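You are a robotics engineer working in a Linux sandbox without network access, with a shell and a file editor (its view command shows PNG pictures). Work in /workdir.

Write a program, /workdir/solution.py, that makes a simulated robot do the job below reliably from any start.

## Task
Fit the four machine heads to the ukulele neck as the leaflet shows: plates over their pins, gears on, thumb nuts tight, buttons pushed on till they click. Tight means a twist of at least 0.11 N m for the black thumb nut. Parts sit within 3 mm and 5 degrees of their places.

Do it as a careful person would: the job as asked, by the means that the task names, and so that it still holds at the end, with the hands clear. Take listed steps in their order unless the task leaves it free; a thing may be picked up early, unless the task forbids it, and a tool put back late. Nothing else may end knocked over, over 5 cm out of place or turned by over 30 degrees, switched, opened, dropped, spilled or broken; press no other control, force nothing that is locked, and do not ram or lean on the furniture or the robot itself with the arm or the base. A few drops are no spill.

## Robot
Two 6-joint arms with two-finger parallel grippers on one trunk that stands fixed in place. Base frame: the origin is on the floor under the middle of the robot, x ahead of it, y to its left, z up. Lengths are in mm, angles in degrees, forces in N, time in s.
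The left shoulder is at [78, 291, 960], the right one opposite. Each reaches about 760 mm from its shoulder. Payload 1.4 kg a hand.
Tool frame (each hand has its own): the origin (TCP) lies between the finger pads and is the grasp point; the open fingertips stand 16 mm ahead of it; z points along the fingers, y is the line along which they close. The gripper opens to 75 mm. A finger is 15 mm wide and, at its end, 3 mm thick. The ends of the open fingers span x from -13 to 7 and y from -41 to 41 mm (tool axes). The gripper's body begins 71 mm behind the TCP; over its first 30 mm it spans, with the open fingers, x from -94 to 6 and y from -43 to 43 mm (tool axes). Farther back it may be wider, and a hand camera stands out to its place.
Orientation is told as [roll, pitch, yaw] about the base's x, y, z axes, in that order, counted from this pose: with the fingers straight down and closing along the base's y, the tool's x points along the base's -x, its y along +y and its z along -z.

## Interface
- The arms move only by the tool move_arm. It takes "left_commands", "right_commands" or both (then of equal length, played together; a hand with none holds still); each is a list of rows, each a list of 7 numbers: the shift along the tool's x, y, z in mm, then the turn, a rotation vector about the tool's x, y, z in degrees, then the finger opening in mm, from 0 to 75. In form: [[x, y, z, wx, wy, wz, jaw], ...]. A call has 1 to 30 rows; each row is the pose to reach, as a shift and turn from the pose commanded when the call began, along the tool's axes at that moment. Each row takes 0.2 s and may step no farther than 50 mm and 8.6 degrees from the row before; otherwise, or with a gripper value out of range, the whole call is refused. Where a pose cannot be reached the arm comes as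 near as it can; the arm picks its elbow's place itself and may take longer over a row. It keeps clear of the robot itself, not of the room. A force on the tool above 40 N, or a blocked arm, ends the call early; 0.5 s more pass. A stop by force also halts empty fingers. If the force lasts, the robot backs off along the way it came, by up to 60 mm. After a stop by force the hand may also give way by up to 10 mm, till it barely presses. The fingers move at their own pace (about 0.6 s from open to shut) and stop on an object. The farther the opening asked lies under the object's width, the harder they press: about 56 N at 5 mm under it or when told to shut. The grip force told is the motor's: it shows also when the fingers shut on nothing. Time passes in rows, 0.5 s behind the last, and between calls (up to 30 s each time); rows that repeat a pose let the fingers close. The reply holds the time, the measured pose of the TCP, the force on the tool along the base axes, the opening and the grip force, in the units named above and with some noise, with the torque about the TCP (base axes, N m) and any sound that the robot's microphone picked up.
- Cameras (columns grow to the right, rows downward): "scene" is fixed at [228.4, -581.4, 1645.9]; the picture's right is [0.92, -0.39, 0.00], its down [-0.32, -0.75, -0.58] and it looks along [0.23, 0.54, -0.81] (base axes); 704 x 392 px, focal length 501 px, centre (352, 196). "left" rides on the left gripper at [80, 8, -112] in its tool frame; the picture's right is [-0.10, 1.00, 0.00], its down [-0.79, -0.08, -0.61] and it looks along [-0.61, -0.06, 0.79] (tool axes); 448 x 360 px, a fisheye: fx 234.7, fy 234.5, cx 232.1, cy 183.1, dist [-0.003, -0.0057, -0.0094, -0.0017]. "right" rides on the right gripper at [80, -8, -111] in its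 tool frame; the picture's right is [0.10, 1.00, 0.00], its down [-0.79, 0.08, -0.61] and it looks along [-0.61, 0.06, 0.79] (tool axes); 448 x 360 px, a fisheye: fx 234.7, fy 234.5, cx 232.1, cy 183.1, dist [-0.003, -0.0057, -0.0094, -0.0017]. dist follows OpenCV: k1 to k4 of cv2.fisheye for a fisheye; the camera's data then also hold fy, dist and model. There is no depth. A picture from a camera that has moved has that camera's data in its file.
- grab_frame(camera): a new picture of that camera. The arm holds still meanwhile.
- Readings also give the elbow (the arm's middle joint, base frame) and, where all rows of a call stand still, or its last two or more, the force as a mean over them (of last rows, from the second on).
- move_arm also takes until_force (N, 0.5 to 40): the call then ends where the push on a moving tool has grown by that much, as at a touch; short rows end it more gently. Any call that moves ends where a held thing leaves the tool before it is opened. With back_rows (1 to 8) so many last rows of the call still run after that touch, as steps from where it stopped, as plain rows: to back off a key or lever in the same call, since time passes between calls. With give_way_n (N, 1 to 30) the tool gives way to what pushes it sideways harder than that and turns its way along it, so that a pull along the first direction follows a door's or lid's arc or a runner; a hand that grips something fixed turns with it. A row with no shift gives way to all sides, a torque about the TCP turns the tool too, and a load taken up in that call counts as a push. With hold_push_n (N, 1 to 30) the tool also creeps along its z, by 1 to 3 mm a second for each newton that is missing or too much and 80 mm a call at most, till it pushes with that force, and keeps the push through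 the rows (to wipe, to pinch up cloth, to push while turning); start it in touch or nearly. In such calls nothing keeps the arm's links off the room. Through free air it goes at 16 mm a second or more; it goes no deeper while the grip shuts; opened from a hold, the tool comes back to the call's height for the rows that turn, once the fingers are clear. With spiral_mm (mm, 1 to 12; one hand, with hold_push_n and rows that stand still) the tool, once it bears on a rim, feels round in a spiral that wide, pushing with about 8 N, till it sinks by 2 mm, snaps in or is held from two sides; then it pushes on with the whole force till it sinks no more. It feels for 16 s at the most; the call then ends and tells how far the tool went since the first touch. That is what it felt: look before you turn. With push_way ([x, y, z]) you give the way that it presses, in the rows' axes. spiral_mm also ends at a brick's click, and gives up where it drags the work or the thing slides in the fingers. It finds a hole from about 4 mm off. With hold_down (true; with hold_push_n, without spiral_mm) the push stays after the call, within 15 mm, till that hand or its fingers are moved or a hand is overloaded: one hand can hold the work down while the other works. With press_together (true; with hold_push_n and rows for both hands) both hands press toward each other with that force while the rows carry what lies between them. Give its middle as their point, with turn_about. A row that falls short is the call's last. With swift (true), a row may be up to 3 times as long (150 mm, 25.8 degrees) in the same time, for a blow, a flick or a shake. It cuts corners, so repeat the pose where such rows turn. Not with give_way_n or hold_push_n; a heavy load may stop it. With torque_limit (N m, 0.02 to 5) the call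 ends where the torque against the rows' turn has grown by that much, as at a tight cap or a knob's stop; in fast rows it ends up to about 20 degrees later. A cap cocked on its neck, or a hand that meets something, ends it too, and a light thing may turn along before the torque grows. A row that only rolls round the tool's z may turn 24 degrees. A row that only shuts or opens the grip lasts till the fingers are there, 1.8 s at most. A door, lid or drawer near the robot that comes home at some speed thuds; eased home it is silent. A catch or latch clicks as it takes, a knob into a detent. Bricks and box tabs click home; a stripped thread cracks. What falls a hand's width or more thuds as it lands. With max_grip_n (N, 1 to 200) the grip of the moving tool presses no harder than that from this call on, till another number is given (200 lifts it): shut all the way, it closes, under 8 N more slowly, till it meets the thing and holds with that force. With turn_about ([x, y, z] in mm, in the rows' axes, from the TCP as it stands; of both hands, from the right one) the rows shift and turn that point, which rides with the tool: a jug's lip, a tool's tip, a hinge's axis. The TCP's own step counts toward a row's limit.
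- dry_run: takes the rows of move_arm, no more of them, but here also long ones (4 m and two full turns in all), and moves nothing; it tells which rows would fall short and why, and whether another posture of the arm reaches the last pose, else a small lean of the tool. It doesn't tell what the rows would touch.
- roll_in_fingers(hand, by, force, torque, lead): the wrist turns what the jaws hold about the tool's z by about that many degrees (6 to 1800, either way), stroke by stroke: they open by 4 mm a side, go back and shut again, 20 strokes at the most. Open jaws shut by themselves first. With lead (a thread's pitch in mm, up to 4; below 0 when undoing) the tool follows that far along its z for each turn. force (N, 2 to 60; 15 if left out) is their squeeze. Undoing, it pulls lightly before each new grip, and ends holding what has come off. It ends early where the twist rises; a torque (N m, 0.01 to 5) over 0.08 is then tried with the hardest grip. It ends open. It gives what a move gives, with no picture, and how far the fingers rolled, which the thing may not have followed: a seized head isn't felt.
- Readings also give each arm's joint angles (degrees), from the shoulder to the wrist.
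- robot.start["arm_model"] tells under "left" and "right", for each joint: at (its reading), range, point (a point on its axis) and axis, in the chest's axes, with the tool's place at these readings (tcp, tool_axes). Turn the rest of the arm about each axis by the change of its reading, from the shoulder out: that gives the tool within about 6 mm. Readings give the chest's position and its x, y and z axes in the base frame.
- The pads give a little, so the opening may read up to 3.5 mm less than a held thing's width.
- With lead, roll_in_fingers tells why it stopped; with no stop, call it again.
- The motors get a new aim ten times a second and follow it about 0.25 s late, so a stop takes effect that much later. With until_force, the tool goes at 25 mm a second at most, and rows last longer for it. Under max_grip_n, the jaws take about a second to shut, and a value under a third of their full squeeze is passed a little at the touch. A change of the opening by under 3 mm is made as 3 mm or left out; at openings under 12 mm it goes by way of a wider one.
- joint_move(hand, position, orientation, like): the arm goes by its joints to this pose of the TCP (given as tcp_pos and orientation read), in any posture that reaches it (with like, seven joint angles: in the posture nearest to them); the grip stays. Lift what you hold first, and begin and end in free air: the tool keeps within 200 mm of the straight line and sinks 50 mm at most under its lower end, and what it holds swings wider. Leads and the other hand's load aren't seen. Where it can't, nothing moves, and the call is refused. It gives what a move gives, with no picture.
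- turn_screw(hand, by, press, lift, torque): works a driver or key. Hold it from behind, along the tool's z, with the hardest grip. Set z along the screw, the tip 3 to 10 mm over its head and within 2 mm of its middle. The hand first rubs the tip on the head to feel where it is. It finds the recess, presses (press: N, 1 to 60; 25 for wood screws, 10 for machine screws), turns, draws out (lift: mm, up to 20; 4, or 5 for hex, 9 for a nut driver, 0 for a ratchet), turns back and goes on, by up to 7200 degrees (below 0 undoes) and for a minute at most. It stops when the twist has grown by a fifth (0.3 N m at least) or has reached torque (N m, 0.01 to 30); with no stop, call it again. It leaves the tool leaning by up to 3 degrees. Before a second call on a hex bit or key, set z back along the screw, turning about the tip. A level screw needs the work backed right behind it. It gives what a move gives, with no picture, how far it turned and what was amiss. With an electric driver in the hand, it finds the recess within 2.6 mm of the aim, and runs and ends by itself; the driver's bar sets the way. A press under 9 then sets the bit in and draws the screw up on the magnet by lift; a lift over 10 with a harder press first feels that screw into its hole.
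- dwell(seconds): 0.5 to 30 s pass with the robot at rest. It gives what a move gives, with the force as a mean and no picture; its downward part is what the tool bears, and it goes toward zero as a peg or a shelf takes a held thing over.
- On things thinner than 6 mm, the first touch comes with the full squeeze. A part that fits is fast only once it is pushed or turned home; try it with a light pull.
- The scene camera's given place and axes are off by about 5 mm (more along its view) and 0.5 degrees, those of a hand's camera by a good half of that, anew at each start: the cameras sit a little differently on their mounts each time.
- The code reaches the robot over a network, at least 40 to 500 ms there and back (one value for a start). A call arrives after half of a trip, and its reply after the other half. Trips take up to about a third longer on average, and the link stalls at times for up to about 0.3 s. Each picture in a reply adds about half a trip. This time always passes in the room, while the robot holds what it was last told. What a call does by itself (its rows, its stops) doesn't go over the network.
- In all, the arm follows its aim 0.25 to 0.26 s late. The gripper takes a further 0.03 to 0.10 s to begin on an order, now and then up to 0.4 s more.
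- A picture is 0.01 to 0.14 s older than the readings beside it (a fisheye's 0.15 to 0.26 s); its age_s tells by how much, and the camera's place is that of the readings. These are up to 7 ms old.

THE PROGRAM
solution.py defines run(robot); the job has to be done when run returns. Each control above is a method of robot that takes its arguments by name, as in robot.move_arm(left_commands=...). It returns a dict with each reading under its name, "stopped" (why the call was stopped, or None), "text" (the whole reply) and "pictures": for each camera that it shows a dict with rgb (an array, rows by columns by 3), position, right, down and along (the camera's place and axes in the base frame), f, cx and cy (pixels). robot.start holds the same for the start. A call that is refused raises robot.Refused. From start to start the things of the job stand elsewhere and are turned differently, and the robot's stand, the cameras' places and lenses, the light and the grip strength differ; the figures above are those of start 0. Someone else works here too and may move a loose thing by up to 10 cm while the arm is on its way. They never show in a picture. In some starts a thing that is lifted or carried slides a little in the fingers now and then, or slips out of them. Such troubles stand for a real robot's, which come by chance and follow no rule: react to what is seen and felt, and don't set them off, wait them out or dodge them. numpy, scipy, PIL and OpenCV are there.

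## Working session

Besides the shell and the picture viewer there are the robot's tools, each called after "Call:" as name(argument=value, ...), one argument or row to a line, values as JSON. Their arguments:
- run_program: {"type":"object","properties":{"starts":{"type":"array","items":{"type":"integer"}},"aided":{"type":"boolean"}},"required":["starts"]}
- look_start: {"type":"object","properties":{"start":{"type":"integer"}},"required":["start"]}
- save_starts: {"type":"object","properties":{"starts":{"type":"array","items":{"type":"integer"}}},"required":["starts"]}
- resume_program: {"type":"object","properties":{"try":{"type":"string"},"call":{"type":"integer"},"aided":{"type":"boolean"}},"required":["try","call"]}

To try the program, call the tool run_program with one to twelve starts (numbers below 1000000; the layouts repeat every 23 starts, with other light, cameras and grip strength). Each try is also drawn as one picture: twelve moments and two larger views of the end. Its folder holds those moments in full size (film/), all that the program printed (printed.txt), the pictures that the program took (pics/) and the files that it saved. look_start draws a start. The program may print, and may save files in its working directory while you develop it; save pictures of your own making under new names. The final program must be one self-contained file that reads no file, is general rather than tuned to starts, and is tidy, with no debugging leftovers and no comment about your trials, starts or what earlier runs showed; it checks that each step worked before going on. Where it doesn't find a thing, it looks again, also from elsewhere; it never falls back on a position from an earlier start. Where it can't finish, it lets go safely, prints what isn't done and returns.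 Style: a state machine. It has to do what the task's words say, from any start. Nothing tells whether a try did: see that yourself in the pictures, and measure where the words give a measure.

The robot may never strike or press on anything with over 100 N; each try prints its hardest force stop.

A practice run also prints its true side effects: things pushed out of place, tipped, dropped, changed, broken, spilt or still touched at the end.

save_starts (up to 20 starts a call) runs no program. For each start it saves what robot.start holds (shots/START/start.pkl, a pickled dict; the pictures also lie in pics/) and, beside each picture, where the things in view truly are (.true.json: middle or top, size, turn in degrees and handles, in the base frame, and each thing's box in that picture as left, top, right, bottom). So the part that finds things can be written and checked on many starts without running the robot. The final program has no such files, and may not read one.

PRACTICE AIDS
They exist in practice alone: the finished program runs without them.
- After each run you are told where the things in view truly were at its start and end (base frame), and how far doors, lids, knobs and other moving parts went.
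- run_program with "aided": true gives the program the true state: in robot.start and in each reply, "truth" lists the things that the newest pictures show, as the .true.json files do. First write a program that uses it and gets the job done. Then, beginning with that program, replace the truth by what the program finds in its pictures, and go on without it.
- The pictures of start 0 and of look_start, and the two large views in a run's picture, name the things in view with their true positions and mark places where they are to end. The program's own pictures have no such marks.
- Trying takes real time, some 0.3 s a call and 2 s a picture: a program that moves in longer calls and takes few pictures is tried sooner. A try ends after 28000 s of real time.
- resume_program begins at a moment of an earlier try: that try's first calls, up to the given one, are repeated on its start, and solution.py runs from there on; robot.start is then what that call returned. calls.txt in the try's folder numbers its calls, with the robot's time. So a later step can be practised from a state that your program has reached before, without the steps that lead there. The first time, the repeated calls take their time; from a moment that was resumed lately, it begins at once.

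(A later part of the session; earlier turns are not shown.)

Call:
run_program(
  starts=[2,13,6,0],
  aided=true,
)

```text
start 2: the program ran to its end; ended at 1879 s after 547 calls; force stops 0; side effects: none; picture: runs/027_start2/film.png
truly, at the start (base frame, mm): machine head middle [363.0, -171.0, 746.0], turned -79.0 degrees; brass gear middle [504.0, -12.0, 744.0], turned 156.0 degrees; machine head middle [279.0, -239.0, 746.0], turned -127.0 degrees; brass gear middle [406.0, 95.0, 744.0], turned -148.0 degrees; machine head middle [316.0, -324.0, 746.0], turned -71.0 degrees; brass gear middle [401.0, 18.0, 744.0], turned -67.0 degrees; machine head middle [310.0, -409.0, 746.0], turned -121.0 degrees; brass gear middle [243.0, 108.0, 744.0], turned -101.0 degrees; black thumb nut middle [519.0, -115.0, 745.0], turned -87.0 degrees; tuning button middle [337.0, 114.0, 744.0], turned -63.0 degrees; black thumb nut middle [358.0, -108.0, 745.0], turned -27.0 degrees; tuning button middle [352.0, -60.0, 744.0], turned -91.0 degrees; black thumb nut middle [325.0, 59.0, 745.0], turned -138.0 degrees; tuning button middle [309.0, -40.0, 744.0], turned -90.0 degrees; black thumb nut middle [597.0, 96.0, 745.0], turned -28.0 degrees; tuning button middle [253.0, -127.0, 744.0], turned -105.0 degrees
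truly, at the end (base frame, mm): machine head middle [363.0, -171.0, 746.0], turned -79.0 degrees; brass gear middle [504.0, -12.0, 744.0], turned 156.0 degrees; machine head middle [279.0, -239.0, 746.0], turned -127.0 degrees; brass gear middle [406.0, 95.0, 744.0], turned -148.0 degrees; machine head middle [316.0, -324.0, 746.0], turned -71.0 degrees; brass gear middle [401.0, 18.0, 744.0], turned -67.0 degrees; machine head middle [479.0, -54.0, 796.0], turned 93.0 degrees; brass gear middle [468.0, -56.0, 797.0], turned 135.0 degrees; black thumb nut middle [519.0, -115.0, 745.0], turned -87.0 degrees; tuning button middle [510.0, -37.0, 797.0], turned 93.0 degrees; black thumb nut middle [358.0, -108.0, 745.0], turned -27.0 degrees; tuning button middle [529.0, -50.0, 744.0], turned 62.0 degrees; black thumb nut middle [468.0, -56.0, 806.0], turned 132.0 degrees; tuning button middle [309.0, -40.0, 744.0], turned -90.0 degrees; black thumb nut middle [597.0, 96.0, 745.0], turned -28.0 degrees; tuning button middle [253.0, -127.0, 744.0], turned -105.0 degrees
push_on: the button's socket does not find the shaft
put_back: the right arm ended early: stopped in row 21 (right hand): the arm was blocked (hand on something outside); the commanded pose is now the measured one
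put_back: the right arm ended early: stopped in row 5 (right hand): the held thing left the tool; the commanded pose is now the measured one
All four machine heads are fitted.
cpu 80

start 13: the program ran to its end; ended at 872 s after 256 calls; force stops 0; side effects: none; picture: runs/027_start13/film.png
truly, at the start (base frame, mm): machine head middle [366.0, -74.0, 746.0], turned -93.0 degrees; brass gear middle [564.0, 259.0, 744.0], turned -101.0 degrees; machine head middle [283.0, -130.0, 746.0], turned -69.0 degrees; brass gear middle [362.0, 86.0, 744.0], turned 48.0 degrees; machine head middle [367.0, -229.0, 746.0], turned -107.0 degrees; brass gear middle [499.0, 152.0, 744.0], turned 15.0 degrees; machine head middle [378.0, -314.0, 746.0], turned -83.0 degrees; brass gear middle [224.0, -11.0, 744.0], turned -1.0 degrees; black thumb nut middle [324.0, 216.0, 745.0], turned 76.0 degrees; tuning button middle [248.0, 188.0, 744.0], turned -58.0 degrees; black thumb nut middle [392.0, 156.0, 745.0], turned -10.0 degrees; tuning button middle [238.0, 90.0, 744.0], turned -96.0 degrees; tuning button middle [287.0, 107.0, 744.0], turned -96.0 degrees; black thumb nut middle [522.0, 205.0, 745.0], turned 180.0 degrees; tuning button middle [368.0, 24.0, 744.0], turned -38.0 degrees; lamp jewel middle [302.0, 280.0, 751.0], turned -90.0 degrees
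truly, at the end (base frame, mm): machine head middle [244.0, -66.0, 746.0], turned -163.0 degrees; brass gear middle [564.0, 259.0, 744.0], turned -101.0 degrees; machine head middle [480.0, -23.0, 796.0], turned 90.0 degrees; brass gear middle [362.0, 86.0, 744.0], turned 48.0 degrees; machine head middle [367.0, -229.0, 746.0], turned -107.0 degrees; brass gear middle [499.0, 152.0, 744.0], turned 15.0 degrees; machine head middle [378.0, -314.0, 746.0], turned -83.0 degrees; brass gear middle [468.0, -24.0, 797.0], turned -134.0 degrees; black thumb nut middle [324.0, 216.0, 745.0], turned 76.0 degrees; tuning button middle [248.0, 188.0, 744.0], turned -58.0 degrees; black thumb nut middle [468.0, -24.0, 806.0], turned -79.0 degrees; tuning button middle [238.0, 90.0, 744.0], turned -96.0 degrees; black thumb nut middle [507.0, -51.0, 745.0], turned -17.0 degrees; tuning button middle [287.0, 107.0, 744.0], turned -96.0 degrees; black thumb nut middle [522.0, 205.0, 745.0], turned 180.0 degrees; tuning button middle [368.0, 24.0, 744.0], turned -38.0 degrees
approach: no hand can take the tuning button
approach: no hand can take the tuning button
recover: the right arm does not reach there
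recover: the right arm does not reach there
recover: the right arm does not reach there
Not done: tuning button 4
cpu 67

start 6: the program ran to its end; ended at 1377 s after 385 calls; force stops 0; side effects: none; picture: runs/027_start6/film.png
truly, at the start (base frame, mm): machine head middle [331.0, -176.0, 746.0], turned -100.0 degrees; brass gear middle [578.0, 101.0, 744.0], turned 127.0 degrees; machine head middle [318.0, -254.0, 746.0], turned -88.0 degrees; brass gear middle [447.0, 36.0, 744.0], turned 113.0 degrees; machine head middle [358.0, -321.0, 746.0], turned -84.0 degrees; brass gear middle [227.0, -94.0, 744.0], turned -99.0 degrees; machine head middle [337.0, -430.0, 746.0], turned -81.0 degrees; brass gear middle [366.0, -59.0, 744.0], turned -167.0 degrees; black thumb nut middle [218.0, 86.0, 745.0], turned 97.0 degrees; tuning button middle [279.0, 57.0, 744.0], turned -85.0 degrees; black thumb nut middle [391.0, 99.0, 745.0], turned 32.0 degrees; tuning button middle [331.0, -109.0, 744.0], turned -82.0 degrees; black thumb nut middle [226.0, -6.0, 745.0], turned -134.0 degrees; tuning button middle [312.0, 4.0, 744.0], turned -101.0 degrees; black thumb nut middle [378.0, -3.0, 745.0], turned 112.0 degrees; tuning button middle [240.0, -144.0, 744.0], turned -84.0 degrees
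truly, at the end (base frame, mm): machine head middle [331.0, -176.0, 746.0], turned -100.0 degrees; brass gear middle [422.0, -56.0, 797.0], turned 27.0 degrees; machine head middle [318.0, -254.0, 746.0], turned -88.0 degrees; brass gear middle [447.0, 36.0, 744.0], turned 113.0 degrees; machine head middle [358.0, -321.0, 746.0], turned -84.0 degrees; brass gear middle [227.0, -94.0, 744.0], turned -99.0 degrees; machine head middle [410.0, -58.0, 796.0], turned -88.0 degrees; brass gear middle [366.0, -59.0, 744.0], turned -167.0 degrees; black thumb nut middle [218.0, 86.0, 745.0], turned 97.0 degrees; tuning button middle [279.0, 57.0, 744.0], turned -85.0 degrees; black thumb nut middle [422.0, -56.0, 806.0], turned -18.0 degrees; tuning button middle [300.0, -105.0, 744.0], turned 21.0 degrees; black thumb nut middle [226.0, -6.0, 745.0], turned -134.0 degrees; tuning button middle [312.0, 4.0, 744.0], turned -101.0 degrees; black thumb nut middle [378.0, -3.0, 745.0], turned 112.0 degrees; tuning button middle [379.0, -75.0, 797.0], turned -88.0 degrees
All four machine heads are fitted.
cpu 71

start 0: the program ran to its end; ended at 173 s after 55 calls; force stops 0; side effects: none; picture: runs/027_start0/film.png
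truly, at the start (base frame, mm): machine head middle [460.0, -7.0, 746.0], turned -80.0 degrees; brass gear middle [596.0, -118.0, 744.0], turned 20.0 degrees; machine head middle [416.0, -94.0, 746.0], turned -85.0 degrees; brass gear middle [430.0, 139.0, 744.0], turned 40.0 degrees; machine head middle [391.0, -170.0, 746.0], turned -99.0 degrees; brass gear middle [319.0, 33.0, 744.0], turned -169.0 degrees; machine head middle [460.0, -239.0, 746.0], turned -95.0 degrees; brass gear middle [682.0, 237.0, 744.0], turned 16.0 degrees; tuning button middle [480.0, 186.0, 744.0], turned -77.0 degrees; black thumb nut middle [612.0, 193.0, 745.0], turned -126.0 degrees; tuning button middle [373.0, 116.0, 744.0], turned -91.0 degrees; black thumb nut middle [574.0, 133.0, 745.0], turned -55.0 degrees; tuning button middle [473.0, 68.0, 744.0], turned -105.0 degrees; black thumb nut middle [515.0, 114.0, 745.0], turned -21.0 degrees; tuning button middle [377.0, 37.0, 744.0], turned -64.0 degrees; lamp jewel middle [402.0, 280.0, 751.0], turned -90.0 degrees
truly, at the end (base frame, mm): machine head middle [460.0, -7.0, 746.0], turned -80.0 degrees; brass gear middle [596.0, -118.0, 744.0], turned 20.0 degrees; machine head middle [416.0, -94.0, 746.0], turned -85.0 degrees; brass gear middle [430.0, 139.0, 744.0], turned 40.0 degrees; machine head middle [391.0, -170.0, 746.0], turned -99.0 degrees; brass gear middle [319.0, 33.0, 744.0], turned -169.0 degrees; machine head middle [460.0, -239.0, 746.0], turned -95.0 degrees; brass gear middle [682.0, 237.0, 744.0], turned 16.0 degrees; tuning button middle [480.0, 186.0, 744.0], turned -77.0 degrees; black thumb nut middle [612.0, 193.0, 745.0], turned -126.0 degrees; tuning button middle [373.0, 116.0, 744.0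], turned -91.0 degrees; black thumb nut middle [574.0, 133.0, 745.0], turned -55.0 degrees; tuning button middle [473.0, 68.0, 744.0], turned -105.0 degrees; black thumb nut middle [515.0, 114.0, 745.0], turned -21.0 degrees; tuning button middle [377.0, 37.0, 744.0], turned -64.0 degrees; machine head leaflet middle [746.0, -50.0, 873.0], turned -90.0 degrees
approach: no hand can take the machine head plate
approach: no hand can take the machine head plate
approach: no hand can take the machine head plate
approach: no hand can take the machine head plate
approach: no hand can take the machine head plate
Not done: machine head plate 2, brass gear 2, thumb nut 2, tuning button 2
cpu 53
```

```bash
cd /workdir; for s in 2 13 6; do echo "== $s"; awk '/SURVEYED/{f=1;next} f' runs/027_start$s/notes.txt | grep -E "PLAN|TRIAL|TROUBLE|AFTER|HEADING|PUSH|ARC|PLATE" | cut -d']' -f2- | cut -c1-130 | head -75; done; cat out/t2.txt | tail -5
```

```text
== 2
 PLAN plate 2 [ 284.53 -424.6   745.59] right 0.0 0.0 False 14.52 [ 257.13 -415.22  739.44] 60.0
 PLAN plate 2 [ 252.49 -424.86  744.96] right 180.0 10.0 True 4.8 [463.64 -75.64 788.63] 177.45
 HEADING plate 179.89 10.0
 TRIAL plate (6, 2, 2.5) [   4.81 -100.94]
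 TRIAL plate (0, 2, 2.5) [3.77]
 TRIAL plate (4, 1.5, 1.8) [5.62]
 TRIAL plate (8, 2, 2) [6.24]
 AFTER plate [-0.25  0.21  0.16  0.27 -0.8   0.13]
 PLAN gear 2 [244.54 100.68 744.62] right 75.0 10.0 True 4.6 [463.54 -74.6  792.42] -122.46
 HEADING gear 135.02 10.0
 TRIAL gear (6, 2, 2.5) [   4.69 -100.36]
 TRIAL gear (0, 2, 2.5) [4.23]
 TRIAL gear (4, 1.5, 1.8) [4.03]
 TRIAL gear (8, 2, 2) [4.3]
 TRIAL gear (6, 2, 2.5) [   7.05    0.85 -101.22]
 TRIAL gear (0, 2, 2.5) [5.43]
 TRIAL gear (4, 1.5, 1.8) [3.79]
 TRIAL gear (8, 2, 2) [7.03 1.  ]
 TRIAL gear (6, 2, 2.5) [   7.3     1.14 -101.32]
 TRIAL gear (0, 2, 2.5) [4.58]
 TRIAL gear (4, 1.5, 1.8) [4.41]
 TRIAL gear (8, 2, 2) [7.03 0.58]
 AFTER gear [-0.09 -0.31 -0.05  0.07 -0.09  0.  ]
 PLAN nut 2 [324.56  47.58 746.62] right 0.0 10.0 True 4.6 [462.8  -74.76 801.35] -62.57
 AFTER nut [-0.65  0.64  5.9  -0.07 -0.04 -0.  ]
 ARC right 0.0 [120 -60]
 PLATE [ 0.35 -0.47  0.    0.   -0.    1.15]
 PLAN button 2 [345.29 -73.73 746.5 ] left 0.0 45.0 False 21.85 [246.   -42.   742.05] -105.0
 PLAN button 2 [245.6  -40.54 745.04] right 180.0 15.0 True 5.77 [507.58 -58.94 792.32] 178.51
 TRIAL button (10, 1.2, 1.5, 2.0) 0 False [-0.37 -1.05 -6.11  0.32 -1.36  0.32]
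 TRIAL button (0, 1.0, 0, 0) 0 False [-0.19  0.98 -5.39  0.56 -1.48  0.35]
 TRIAL button (10, 0.8, 0.9, 1.5) 0 False [-0.77 -0.98 -5.57  0.41 -1.29  0.35]
 TRIAL button (6, 1.2, 1.2, 1.2) 0 False [-0.51  0.1  -6.04  0.41 -1.49  0.33]
 TRIAL button (10, 1.2, 1.5, 2.0) 1 False [-0.91  4.75 -5.99  1.24 -1.55 -0.09]
 TRIAL button (0, 1.0, 0, 0) 1 False [-1.68  0.63 -5.83  0.22 -1.19  0.28]
 TRIAL button (10, 0.8, 0.9, 1.5) 1 False [-1.09  1.09 -5.91  0.58 -1.31  0.15]
 TRIAL button (6, 1.2, 1.2, 1.2) 1 False [-1.01  0.92 -6.    0.74 -1.51  0.33]
 TRIAL button (10, 1.2, 1.5, 2.0) 2 False [-2.57  0.28 -6.17  0.11 -1.07  0.35]
 TRIAL button (0, 1.0, 0, 0) 2 False [-2.42  1.71 -6.25  0.37 -1.06  0.09]
 TRIAL button (10, 0.8, 0.9, 1.5) 2 False [-2.04  1.09 -6.17  0.21 -0.99  0.29]
 TRIAL button (6, 1.2, 1.2, 1.2) 2 False [-2.06  0.54 -6.26  0.13 -1.08  0.34]
 TRIAL button (10, 1.2, 1.5, 2.0) 3 False [-2.14  1.97 -6.04  0.21 -1.14  0.15]
 TRIAL button (0, 1.0, 0, 0) 3 False [-2.52  0.95 -6.11  0.22 -0.95  0.26]
 TRIAL button (10, 0.8, 0.9, 1.5) 3 False [-1.97  2.1  -6.08  0.24 -0.98  0.25]
 TRIAL button (6, 1.2, 1.2, 1.2) 3 False [-2.23  0.66 -6.13  0.08 -1.17  0.34]
 TRIAL button (10, 1.2, 1.5, 2.0) 4 False [-2.63  0.05 -6.89  0.34 -0.93  0.17]
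 TRIAL button (0, 1.0, 0, 0) 4 False [-2.66  1.1  -6.32  0.25 -0.84  0.23]
 TRIAL button (10, 0.8, 0.9, 1.5) 4 False [-2.58 -0.06 -6.11  0.39 -1.08  0.16]
 TRIAL button (6, 1.2, 1.2, 1.2) 4 False [-2.72  0.41 -6.14  0.35 -0.95  0.27]
 TROUBLE the button's socket does not find the shaft
 TROUBLE the right arm ended early: stopped in row 21 (right hand): the arm was blocked (hand on something outside); the commanded
 TROUBLE the right arm ended early: stopped in row 5 (right hand): the held thing left the tool; the commanded pose is now the mea
 PLAN button 2 [338.95 101.39 745.58] left 0.0 10.0 False 15.03 [258.    36.   741.13] -105.0
 PLAN button 2 [258.43  36.08 745.09] right 180.0 25.0 True 7.61 [507.64 -58.96 792.43] 178.5
 TRIAL button (10, 1.2, 1.5, 2.0) 0 True [-0.81 -1.15 -0.25  0.16 -1.36  0.3 ]
 TRIAL button (0, 1.0, 0, 0) 0 False [-8.56 -0.59 -0.37 -0.11  0.22  0.01]
 TRIAL button (10, 0.8, 0.9, 1.5) 0 True [-1.88 -0.88 -0.37  0.15 -1.15  0.42]
 TRIAL button (6, 1.2, 1.2, 1.2) 0 True [-0.59 -1.5  -0.31  0.16 -1.24  0.41]
 TRIAL button (10, 1.2, 1.5, 2.0) 1 True [-0.49 -0.99 -0.18  0.25 -1.29  0.39]
 TRIAL button (0, 1.0, 0, 0) 1 False [-8.21 -0.4   0.02  0.01  0.08 -0.12]
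 TRIAL button (10, 0.8, 0.9, 1.5) 1 True [-1.39 -1.38 -0.23  0.24 -1.27  0.47]
 TRIAL button (6, 1.2, 1.2, 1.2) 1 True [-0.14 -1.68 -0.44  0.25 -1.26  0.46]
 TRIAL button (10, 1.2, 1.5, 2.0) 2 False [ 0.89  1.96 -5.74  0.52 -1.84  0.32]
 TRIAL button (0, 1.0, 0, 0) 2 False [-8.28 -0.91 -0.84  0.12  0.15  0.04]
 TRIAL button (10, 0.8, 0.9, 1.5) 2 True [-1.94 -0.65 -0.16 -0.09 -1.12  0.48]
 TRIAL button (6, 1.2, 1.2, 1.2) 2 True [-0.78 -1.05 -0.23 -0.   -1.32  0.63]
 TRIAL button (10, 1.2, 1.5, 2.0) 3 False [-8.15  0.46  0.17 -0.11  0.08 -0.05]
 TRIAL button (0, 1.0, 0, 0) 3 False [-8.28 -0.87 -0.39 -0.11 -0.14  0.04]
 TRIAL button (10, 0.8, 0.9, 1.5) 3 False [-8.29 -0.18  1.27  0.01  0.18  0.  ]
 TRIAL button (6, 1.2, 1.2, 1.2) 3 True [-0.75 -0.53 -0.49  0.05 -1.46  0.46]
 TRIAL button (10, 1.2, 1.5, 2.0) 4 True [-0.46 -1.65 -0.41  0.26 -1.35  0.51]
 TRIAL button (0, 1.0, 0, 0) 4 False [-8.51 -0.87 -0.34 -0.08  0.12  0.07]
 TRIAL button (10, 0.8, 0.9, 1.5) 4 True [-2.78 -0.81 -0.3   0.34 -1.03  0.4 ]
 TRIAL button (6, 1.2, 1.2, 1.2) 4 True [-0.68 -1.16 -0.53  0.34 -1.33  0.49]
 PUSH 13 [ 1.77 -2.76  0.44 -0.3  -0.26  0.63] snap None
== 13
 PLAN plate 3 [365.58 -76.94 739.32] left 0.0 15.0 False 16.1 [291.87 -16.78 733.17] -120.0
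 PLAN plate 3 [296.54  -4.83 741.63] right 180.0 10.0 True 5.0 [468.72 -27.49 785.27] 179.43
 PLAN plate 3 [ 280.85 -134.45  741.91] left 180.0 15.0 True 7.23 [468.46 -27.69 785.55] 179.37
 HEADING plate -179.73 15.0
 TRIAL plate (6, 2, 2.5) [   4.4  -100.65]
 TRIAL plate (0, 2, 2.5) [5.89]
 TRIAL plate (4, 1.5, 1.8) [5.43]
 TRIAL plate (8, 2, 2) [3.06]
 AFTER plate [-0.21 -0.29  0.12 -0.12 -0.62  0.09]
 PLAN gear 3 [564.2  258.09 740.52] left 345.0 15.0 True 5.68 [468.71 -27.43 788.28] -15.53
 PLAN gear 3 [223.85 -12.06 740.89] right 75.0 -5.0 True 8.23 [468.4  -27.27 788.65] -135.52
 HEADING gear 119.99 -5.0
 TRIAL gear (6, 2, 2.5) [  7.4    3.1  -98.95]
 TRIAL gear (0, 2, 2.5) [7.54 1.66]
 TRIAL gear (4, 1.5, 1.8) [4.01]
 TRIAL gear (8, 2, 2) [7.27 1.91]
 TRIAL gear (6, 2, 2.5) [   6.65    1.39 -101.91]
 TRIAL gear (0, 2, 2.5) [7.27 1.04]
 TRIAL gear (4, 1.5, 1.8) [4.48]
 TRIAL gear (8, 2, 2) [2.63]
 TRIAL gear (6, 2, 2.5) [   7.3     1.2  -101.37]
 TRIAL gear (0, 2, 2.5) [4.54]
 TRIAL gear (4, 1.5, 1.8) [6.99 1.2 ]
 TRIAL gear (8, 2, 2) [7.13 1.14]
 AFTER gear [ 0.56  0.29  0.15 -0.09  0.11 -0.  ]
 PLAN nut 3 [394.01 154.38 743.56] left 0.0 15.0 True 5.65 [469.   -26.68 798.26] -30.5
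 AFTER nut [-0.05 -0.32  6.15  0.02  0.04  0.  ]
 ARC right 5.0 [120 -48]
 PLATE [-1.49 -0.75  0.   -0.   -0.    0.55]
 PLAN button 3 [368.46  22.02 742.09] left 0.0 -30.0 True inf [514.    -9.25 789.32] -179.99
 TROUBLE no hand can take the tuning button
 PLAN button 3 [368.46  22.02 742.09] left 0.0 -30.0 True inf [514.    -9.25 789.32] -179.99
 TROUBLE no hand can take the tuning button
 TROUBLE the right arm does not reach there
 TROUBLE the right arm does not reach there
 TROUBLE the right arm does not reach there
== 6
 PLAN plate 0 [ 327.35 -431.5   744.36] right 0.0 20.0 True 6.72 [416.54 -55.11 788.  ] 0.13
 HEADING plate -1.81 20.0
 TRIAL plate (6, 2, 2.5) [  4.96 -99.35]
 TRIAL plate (0, 2, 2.5) [6.86]
 TRIAL plate (4, 1.5, 1.8) [7.42]
 TRIAL plate (8, 2, 2) [7.14]
 AFTER plate [ 0.2  -0.37  0.03  0.05  0.63 -0.46]
 PLAN gear 0 [568.82 104.87 746.99] left 15.0 20.0 True 6.52 [414.3  -57.02 794.75] -90.28
 HEADING gear -75.26 20.0
 TRIAL gear (6, 2, 2.5) [  4.7  -99.35]
 TRIAL gear (0, 2, 2.5) [5.12]
 TRIAL gear (4, 1.5, 1.8) [3.87]
 TRIAL gear (8, 2, 2) [4.99]
 TRIAL gear (6, 2, 2.5) [  2.5  -99.67]
 TRIAL gear (0, 2, 2.5) [4.93]
 TRIAL gear (4, 1.5, 1.8) [3.63]
 TRIAL gear (8, 2, 2) [4.23]
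 TRIAL gear (6, 2, 2.5) [  5.09 -99.88]
 TRIAL gear (0, 2, 2.5) [4.53]
 TRIAL gear (4, 1.5, 1.8) [8.19 0.82]
 TRIAL gear (8, 2, 2) [4.49]
 AFTER gear [ 0.14  0.31  0.06 -0.07  0.1   0.  ]
 PLAN nut 0 [383.85 100.74 748.68] left 0.0 10.0 True 4.91 [413.65 -55.73 803.49] -15.12
 AFTER nut [0.17 0.21 6.23 0.01 0.05 0.  ]
 ARC right 0.0 [120 -60]
 PLATE [-0.01 -0.08  0.   -0.   -0.    1.63]
 PLAN button 0 [ 324.47 -108.1   746.9 ] left 180.0 0.0 False 16.16 [261.   -36.   742.45] 105.0
 PLAN button 0 [260.52 -37.28 746.7 ] right 0.0 10.0 True 4.6 [371.75 -73.6  793.97] 1.4
 PLAN button 0 [ 234.08 -143.88  746.43] left 180.0 25.0 False 36.56 [261.   -36.   741.98] 105.0
 PLAN button 0 [259.65 -35.52 746.61] right 0.0 10.0 True 4.78 [372.23 -73.83 793.85] 1.34
 TRIAL button (10, 1.2, 1.5, 2.0) 0 True [-1.85 -1.05  0.26  0.33 -1.08 -0.21]
 TRIAL button (0, 1.0, 0, 0) 0 True [-2.32  0.28  0.44  0.11 -0.9  -0.16]
 TRIAL button (10, 0.8, 0.9, 1.5) 0 True [-1.79 -0.7   0.35  0.23 -1.   -0.34]
 TRIAL button (6, 1.2, 1.2, 1.2) 0 True [-1.83 -0.34  0.34  0.23 -1.08 -0.15]
 TRIAL button (10, 1.2, 1.5, 2.0) 1 True [-2.02 -1.15  0.52  0.28 -1.01 -0.26]
 TRIAL button (0, 1.0, 0, 0) 1 True [-2.31 -0.25  0.6   0.06 -0.81 -0.12]
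 TRIAL button (10, 0.8, 0.9, 1.5) 1 True [-2.44 -0.26  0.68  0.18 -0.81 -0.21]
 TRIAL button (6, 1.2, 1.2, 1.2) 1 True [-1.81 -0.7   0.57  0.18 -0.89 -0.21]
 TRIAL button (10, 1.2, 1.5, 2.0) 2 False [-9.55 -0.31 -2.26 -0.39  0.57  0.05]
 TRIAL button (0, 1.0, 0, 0) 2 True [-2.51 -0.02  0.42  0.04 -0.65 -0.17]
 TRIAL button (10, 0.8, 0.9, 1.5) 2 True [-2.49  0.16  0.44 -0.13 -0.88 -0.41]
 TRIAL button (6, 1.2, 1.2, 1.2) 2 True [-1.87 -0.32  0.14 -0.23 -0.97 -0.33]
 TRIAL button (10, 1.2, 1.5, 2.0) 3 True [-2.39  0.27  0.52 -0.51 -0.78 -0.42]
 TRIAL button (0, 1.0, 0, 0) 3 True [-2.48 -0.01  0.42  0.12 -0.86 -0.28]
 TRIAL button (10, 0.8, 0.9, 1.5) 3 True [-3.03 -0.09  0.64 -0.29 -0.69 -0.37]
 TRIAL button (6, 1.2, 1.2, 1.2) 3 True [-2.11 -0.59  0.36 -0.25 -0.98 -0.26]
 TRIAL button (10, 1.2, 1.5, 2.0) 4 True [-2.23 -1.29  0.5   0.3  -0.76 -0.25]
 TRIAL button (0, 1.0, 0, 0) 4 True [-2.69  0.07  0.51  0.22 -0.91 -0.17]
 TRIAL button (10, 0.8, 0.9, 1.5) 4 True [-2.21 -0.62  0.26  0.11 -0.71 -0.19]
 TRIAL button (6, 1.2, 1.2, 1.2) 4 True [-1.88 -0.86  0.26  0.32 -0.77 -0.23]
 PUSH 13 [ 0.35 -2.16  0.2  -0.29 -0.17 -0.13] snap None
 AFTER button [ 0.14 -0.28  0.07 -0.07  0.42 -0.66]
   clear
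   plate [ 468 -329] r20:7 | [ 405 -230] r15:6 | [ 468 -142] r10via:20 r35:10 | [ 481 -236] r30via:22 r25:8
   gear [344  60] r20:7 | [601  96] l35:10 | [456 -75] r40:12 | [608 160] l45:13
   nut [334 167] r20:7 | [ 373 -152] r15:5 | [506  86] r30:8 | [490  39] r25:8
   button [401  -4] r10:5 | [449  73] r20:7 | [497 141] l10via:24 r45:15 | [468 -12] slide(34) l20via:31 r45:20
```

```bash
cd /workdir && grep -E "leaflet|SURVEYED" runs/027_start*/notes.txt | cut -c1-700; awk '/SURVEYED/{f=1;next} f' runs/027_start13/notes.txt | grep -v "see neck" | cut -c1-150 | head -60; grep -n -A25 "PLAN button" runs/027_start2/notes.txt | grep -v "see neck" | sed -n 20,52p | cut -c1-150
```

```text
runs/027_start0/notes.txt:[22 t=60] leaflet [ 85.84 -74.2  -49.8    0.     0.     6.  ] 142.12392
runs/027_start0/notes.txt:[55 t=173] leaflet [ 98.73 -59.01 -49.8    0.     0.     1.2 ] 343.2019
runs/027_start0/notes.txt:[55 t=173] SURVEYED ('gear', 1.0, 423.0, 142.0) ('gear', 1.0, 593.0, -113.0) ('nut', 1.0, 566.0, 139.0) ('nut', 1.0, 602.0, 199.0) ('button', 1.0, 466.0, 71.0) ('button', 1.0, 471.0, 191.0) ('button', 1.0, 365.0, 118.0) ('button', 0.98, 371.0, 38.0) ('nut', 0.93, 508.0, 118.0) ('plate', 0.89, 455.0, -5.0) ('gear', 0.85, 313.0, 35.0) ('plate', 0.84, 412.0, -94.0) ('plate', 0.82, 457.0, -237.0) ('gear', 0.77, 672.0, 246.0) ('plate', 0.73, 388.0, -169.0) ('button', 0.6, 125.0, 425.0) ('gear', 0.44, 131.0, 61.0) ('button', 0.38, 491.0, 351.0) ('button', 0.38, 447.0, 289.0) ('button', 0.36, 494.0, 292.0) ('button', 0.35, 446.0, 345.0)
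runs/027_start13/notes.txt:[24 t=67] leaflet [ 96.4 -53.  -49.8   0.   -0.    0.6] 246.52594
runs/027_start13/notes.txt:[59 t=185] leaflet [100.2 -53.  -49.8  -0.   -0.   -0. ] 377.16
runs/027_start13/notes.txt:[59 t=185] SURVEYED ('nut', 1.0, 394.0, 154.0) ('nut', 1.0, 523.0, 202.0) ('nut', 1.0, 325.0, 215.0) ('button', 1.0, 368.0, 22.0) ('button', 1.0, 288.0, 106.0) ('button', 1.0, 249.0, 187.0) ('button', 1.0, 238.0, 89.0) ('gear', 0.95, 564.0, 258.0) ('gear', 0.94, 224.0, -12.0) ('gear', 0.91, 363.0, 84.0) ('nut', 0.88, 508.0, -53.0) ('gear', 0.87, 499.0, 150.0) ('plate', 0.85, 366.0, -77.0) ('plate', 0.85, 281.0, -134.0) ('plate', 0.82, 375.0, -318.0) ('plate', 0.78, 365.0, -233.0) ('nut', 0.51, 304.0, 339.0) ('button', 0.48, 410.0, 336.0) ('button', 0.45, 358.0, 338.0) ('button', 0.4, 412.0, 278.0) ('nut', 0.38, 627.0, 482.0) ('button', 0.37, 360.0, 280.0) ('nut', 0
runs/027_start2/notes.txt:[23 t=70] leaflet [ 98.8 -86.  -49.8  -0.    0.   -0. ] 245.36101
runs/027_start2/notes.txt:[59 t=185] leaflet [100.64 -89.   -49.8   -0.    -0.    -1.2 ] 393.99954
runs/027_start2/notes.txt:[59 t=185] SURVEYED ('nut', 1.0, 325.0, 48.0) ('button', 1.0, 345.0, -74.0) ('button', 1.0, 339.0, 101.0) ('button', 1.0, 303.0, -52.0) ('button', 1.0, 245.0, -135.0) ('nut', 0.99, 350.0, -122.0) ('gear', 0.98, 245.0, 101.0) ('nut', 0.96, 512.0, -134.0) ('gear', 0.95, 406.0, 79.0) ('plate', 0.82, 285.0, -425.0) ('plate', 0.81, 295.0, -339.0) ('plate', 0.8, 352.0, -185.0) ('gear', 0.77, 399.0, 3.0) ('plate', 0.76, 266.0, -252.0) ('nut', 0.76, 596.0, 74.0) ('gear', 0.71, 501.0, -30.0) ('nut', 0.54, 309.0, 229.0) ('button', 0.5, 31.0, -83.0) ('button', 0.46, 356.0, 171.0) ('button', 0.43, 409.0, 222.0) ('gear', 0.43, -27.0, -443.0) ('button', 0.42, 364.0, 228.0) ('butt
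runs/027_start6/notes.txt:[23 t=76] leaflet [100.37 -65.03 -49.8    0.     0.    -2.  ] 249.32796
runs/027_start6/notes.txt:[60 t=206] leaflet [100.37 -65.03 -49.8   -0.     0.    -2.  ] 417.86395
runs/027_start6/notes.txt:[60 t=206] SURVEYED ('nut', 1.0, 384.0, 101.0) ('button', 1.0, 324.0, -108.0) ('button', 1.0, 234.0, -144.0) ('button', 1.0, 305.0, 5.0) ('button', 1.0, 271.0, 59.0) ('nut', 0.97, 210.0, 86.0) ('gear', 0.96, 569.0, 105.0) ('gear', 0.9, 222.0, -95.0) ('gear', 0.86, 439.0, 38.0) ('gear', 0.86, 359.0, -58.0) ('nut', 0.85, 219.0, -6.0) ('nut', 0.81, 371.0, -2.0) ('plate', 0.78, 327.0, -432.0) ('plate', 0.77, 349.0, -321.0) ('plate', 0.73, 311.0, -255.0) ('plate', 0.7, 325.0, -176.0) ('gear', 0.5, 56.0, -447.0) ('button', 0.5, 37.0, -81.0) ('button', 0.5, 326.0, -239.0) ('nut', 0.46, 293.0, 240.0) ('button', 0.43, 400.0, 243.0) ('button', 0.35, 340.0, 184.0) ('button', 0
[59 t=185] STATE choose
[59 t=185] STATE approach
[59 t=185] PLAN plate 3 [365.58 -76.94 739.32] left 0.0 15.0 False 16.1 [291.87 -16.78 733.17] -120.0
[62 t=224]   see plate ok sup 0.76 n 138 sur 0.6 [ 1.33  0.3   0.04  0.03  0.12 -0.48]
[62 t=224] confirm plate 0.4 0.23 -0.08
[62 t=224] STATE pick
[64 t=228]   see plate ok sup 0.83 n 148 sur 1.6 [-0.18  0.87  0.16 -0.04  0.22 -0.13]
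[65 t=233] touch 0.02
[66 t=237] pick off [-0.5  -0.33 -0.76  0.12  0.04 -0.05]
[67 t=239] gap 6.1 54.8
[68 t=240] STATE restage
[71 t=249]   see plate ok sup 0.87 n 126 sur 2.5 [ 0.15 -0.09  0.43  0.58  1.89  0.27]
[72 t=254] set down at 0.38 [0.2 0.5 5.1]
[74 t=260] STATE approach
[74 t=260] PLAN plate 3 [296.54  -4.83 741.63] right 180.0 10.0 True 5.0 [468.72 -27.49 785.27] 179.43
[77 t=272]   see plate* NO sup 0.04 n 106 sur 3.2 [ -6.35   9.08  -0.48   0.03  -0.02 -14.75]
[77 t=272] STATE find_again
[81 t=285] STATE choose
[81 t=285] STATE approach
[81 t=285] PLAN plate 3 [ 280.85 -134.45  741.91] left 180.0 15.0 True 7.23 [468.46 -27.69 785.55] 179.37
[85 t=301]   see plate ok sup 0.91 n 135 sur 1.4 [-0.88  1.16  1.17 -0.05 -0.25 -1.64]
[85 t=301] confirm plate 0.39 0.27 88.17
[85 t=301] STATE pick
[87 t=305]   see plate ok sup 0.85 n 137 sur 1.0 [-0.09  0.27 -0.03  0.24 -0.09 -0.18]
[88 t=310] touch -0.0
[89 t=313] pick off [ 0.48  0.3  -1.13 -0.15  0.1   0.01]
[90 t=315] gap 6.1 55.3
[91 t=317] STATE bring
[94 t=327]   see plate ok sup 0.71 n 98 sur 1.0 [ 0.56  0.2   0.1  -0.13  0.25 -0.36]
[94 t=327] line up True [ 2.36  0.37 10.02 -0.29 -0.07 -0.73] [0.52 0.27 0.56 0.67 0.72 0.6 ]
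[96 t=331]   see plate ok sup 0.87 n 97 sur 0.6 [ 0.22  0.    0.18  0.01 -0.09  0.02]
[96 t=331] line up True [-0.15 -0.56 -2.77 -0.17 -0.28  0.17] [0.46 0.23 0.49 0.56 0.51 0.46]
[98 t=334]   see plate ok sup 0.90 n 98 sur 0.5 [ 0.1   0.03  0.09 -0.07  0.    0.05]
[98 t=334] line up True [ 0.43 -1.18 -4.17 -0.33 -0.25  0.33] [0.42 0.2  0.45 0.49 0.41 0.38]
[100 t=338]   see plate ok sup 0.87 n 98 sur 0.4 [ 0.12 -0.02  0.12 -0.05 -0.01  0.02]
[100 t=338] line up True [ 1.05 -0.84 -1.66 -0.36 -0.25  0.07] [0.4  0.19 0.43 0.45 0.36 0.34]
[101 t=341] STATE put_on
[102 t=344] lower 13 0 [ 1.13 -0.62 11.5  -0.16 -0.35  0.14] [-0.4  0.1 -0.3]
[102 t=344] HEADING plate -179.73 15.0
[103 t=347] lower 6.6 0 [0.07 0.22 4.4  0.04 0.25 0.2 ] [2.2 0.  0. ]
[104 t=352] lower 0 3 [-0.5  -0.37 -0.65 -0.04 -0.11  0.03] [ 0.2 -0.8  3.4]
[104 t=352] TRIAL plate (6, 2, 2.5) [   4.4  -100.65]
[105 t=356] lower 13.1 0 [ 0.21 -0.19 11.82 -0.07 -0.15  0.13] [-0.6  0.  -1. ]
[106 t=359] lower 6.6 0 [-0.58  0.8   5.89 -0.08 -0.35 -0.26] [-2.   1.5 -1.4]
[106 t=359] TRIAL plate (0, 2, 2.5) [5.89]
[107 t=363] lower 13.1 0 [-0.02 -0.32 10.05 -0.08 -0.26  0.04] [-0.8  0.7 -0.8]
[108 t=366] lower 6.6 0 [-1.15 -0.49  5.43  0.12 -0.16 -0.  ] [-0.6  0.9 -1.1]
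[108 t=366] TRIAL plate (4, 1.5, 1.8) [5.43]
[109 t=369] lower 13.1 0 [ 1.15 -1.25 11.13 -0.26 -0.25  0.29] [0.4 0.5 0.2]
[110 t=372] lower 6.6 0 [-0.21  0.23  3.06 -0.17 -0.06  0.18] [-1.2  2.2 -0.9]
[110 t=372] TRIAL plate (8, 2, 2) [3.06]
[111 t=375] lower 13.1 0 [ 0.31 -1.04 12.54 -0.17 -0.26  0.08] [-1.2  1.2 -0.3]
[112 t=375]   see plate ok sup 0.79 n 90 sur 1.7 [ 0.04  0.05  0.16  0.11 -0.1   0.  ]
[113 t=379] lower 6.6 0 [-0.73  0.21  5.28  0.06 -0.02  0.15] [-1.1  0.8 -0.9]
[114 t=383] lower 0 3 [-0.26 -0.13 -0.47 -0.19 -0.17  0.02] [ 1.  -1.1  4.5]
[114 t=383] STATE release
[116 t=388] STATE check
[117 t=388]   see plate ok sup 0.61 n 124 sur 1.8 [-0.19 -0.39  0.24 -0.07 -0.65  0.14]
[117 t=388] AFTER plate [-0.21 -0.29  0.12 -0.12 -0.62  0.09]
[117 t=388] STATE choose
265-[268 t=847] gap 25.9 52.5
266-[269 t=848] STATE bring
268-[271 t=854]   see button* ok sup 0.84 n 37 sur 2.4 [ -3.41   0.21   1.36   1.42 -14.64  -1.51]
269-[271 t=854] line up True [ -1.46   0.44  10.91   1.42 -14.36  -1.19] [2.02 0.42 1.08 1.21 1.41 2.11]
271-[273 t=859]   see button ok sup 1.00 n 31 sur 3.6 [-3.47 -0.35 -2.34 -0.72 -1.76  0.39]
272-[273 t=859] line up True [-3.37  0.44  0.24 -0.47 -1.11  0.4 ] [1.81 0.38 0.92 0.85 1.04 1.66]
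274-[275 t=863]   see button* ok sup 1.00 n 18 sur 1.6 [ 3.54 -0.32 -0.49  0.71  6.27 -2.12]
275-[275 t=863] line up True [ 3.58  0.46 -5.86  0.52  5.99 -1.94] [2.26 0.61 1.53 1.94 4.19 3.82]
277-[277 t=867]   see button* ok sup 0.94 n 32 sur 1.7 [-2.55  0.86  0.78  2.41 -7.99 -1.01]
278-[277 t=867] line up True [ 0.17  0.3  -2.4   2.49 -8.26 -0.72] [2.64 0.54 1.26 1.21 1.54 2.36]
279-[278 t=871] STATE push_on
281-[279 t=871]   see button ok sup 0.96 n 28 sur 1.5 [-1.78 -0.45 -0.95 -1.36 -0.41  0.8 ]
--
421:[418 t=1396] PLAN button 2 [338.95 101.39 745.58] left 0.0 10.0 False 15.03 [258.    36.   741.13] -105.0
423-[422 t=1415]   see button ok sup 1.00 n 46 sur 0.9 [ 1.98 -0.57  0.22  0.04  0.04 -3.14]
424-[422 t=1415] confirm button 1.0 0.8 0.45
425-[422 t=1415] STATE pick
427-[424 t=1418]   see button ok sup 1.00 n 51 sur 0.4 [-0.15  0.16  0.19  0.03  0.03 -0.01]
428-[425 t=1424] touch -0.2
429-[426 t=1427] pick off [ 0.17 -0.18 -0.29  0.1  -0.09  0.19]
430-[427 t=1434] gap 25.9 50.8
431-[428 t=1435] STATE restage
433-[431 t=1444]   see button ok sup 0.93 n 42 sur 1.2 [ 0.63 -0.01  0.12  0.06  0.57  0.26]
434-[432 t=1450] set down at 0.69 [-1.   0.5  4.2]
435-[434 t=1455] STATE approach
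436:[434 t=1455] PLAN button 2 [258.43  36.08 745.09] right 180.0 25.0 True 7.61 [507.64 -58.96 792.43] 178.5
438-[437 t=1468]   see button ok sup 1.00 n 47 sur 1.1 [-1.96 -0.85  0.72 -0.02  0.16 -0.1 ]
439-[437 t=1468] confirm button 1.0 0.85 0.6
440-[437 t=1468] STATE pick
441-[439 t=1472]   see button ok sup 1.00 n 51 sur 0.4 [ 0.04 -0.14  0.07 -0.01 -0.   -0.5 ]
442-[440 t=1478] touch -0.09
443-[441 t=1481] pick off [ 1.96  2.31 -2.12 -0.22  0.47  0.07]
444-[442 t=1483] gap 25.9 51.8
```

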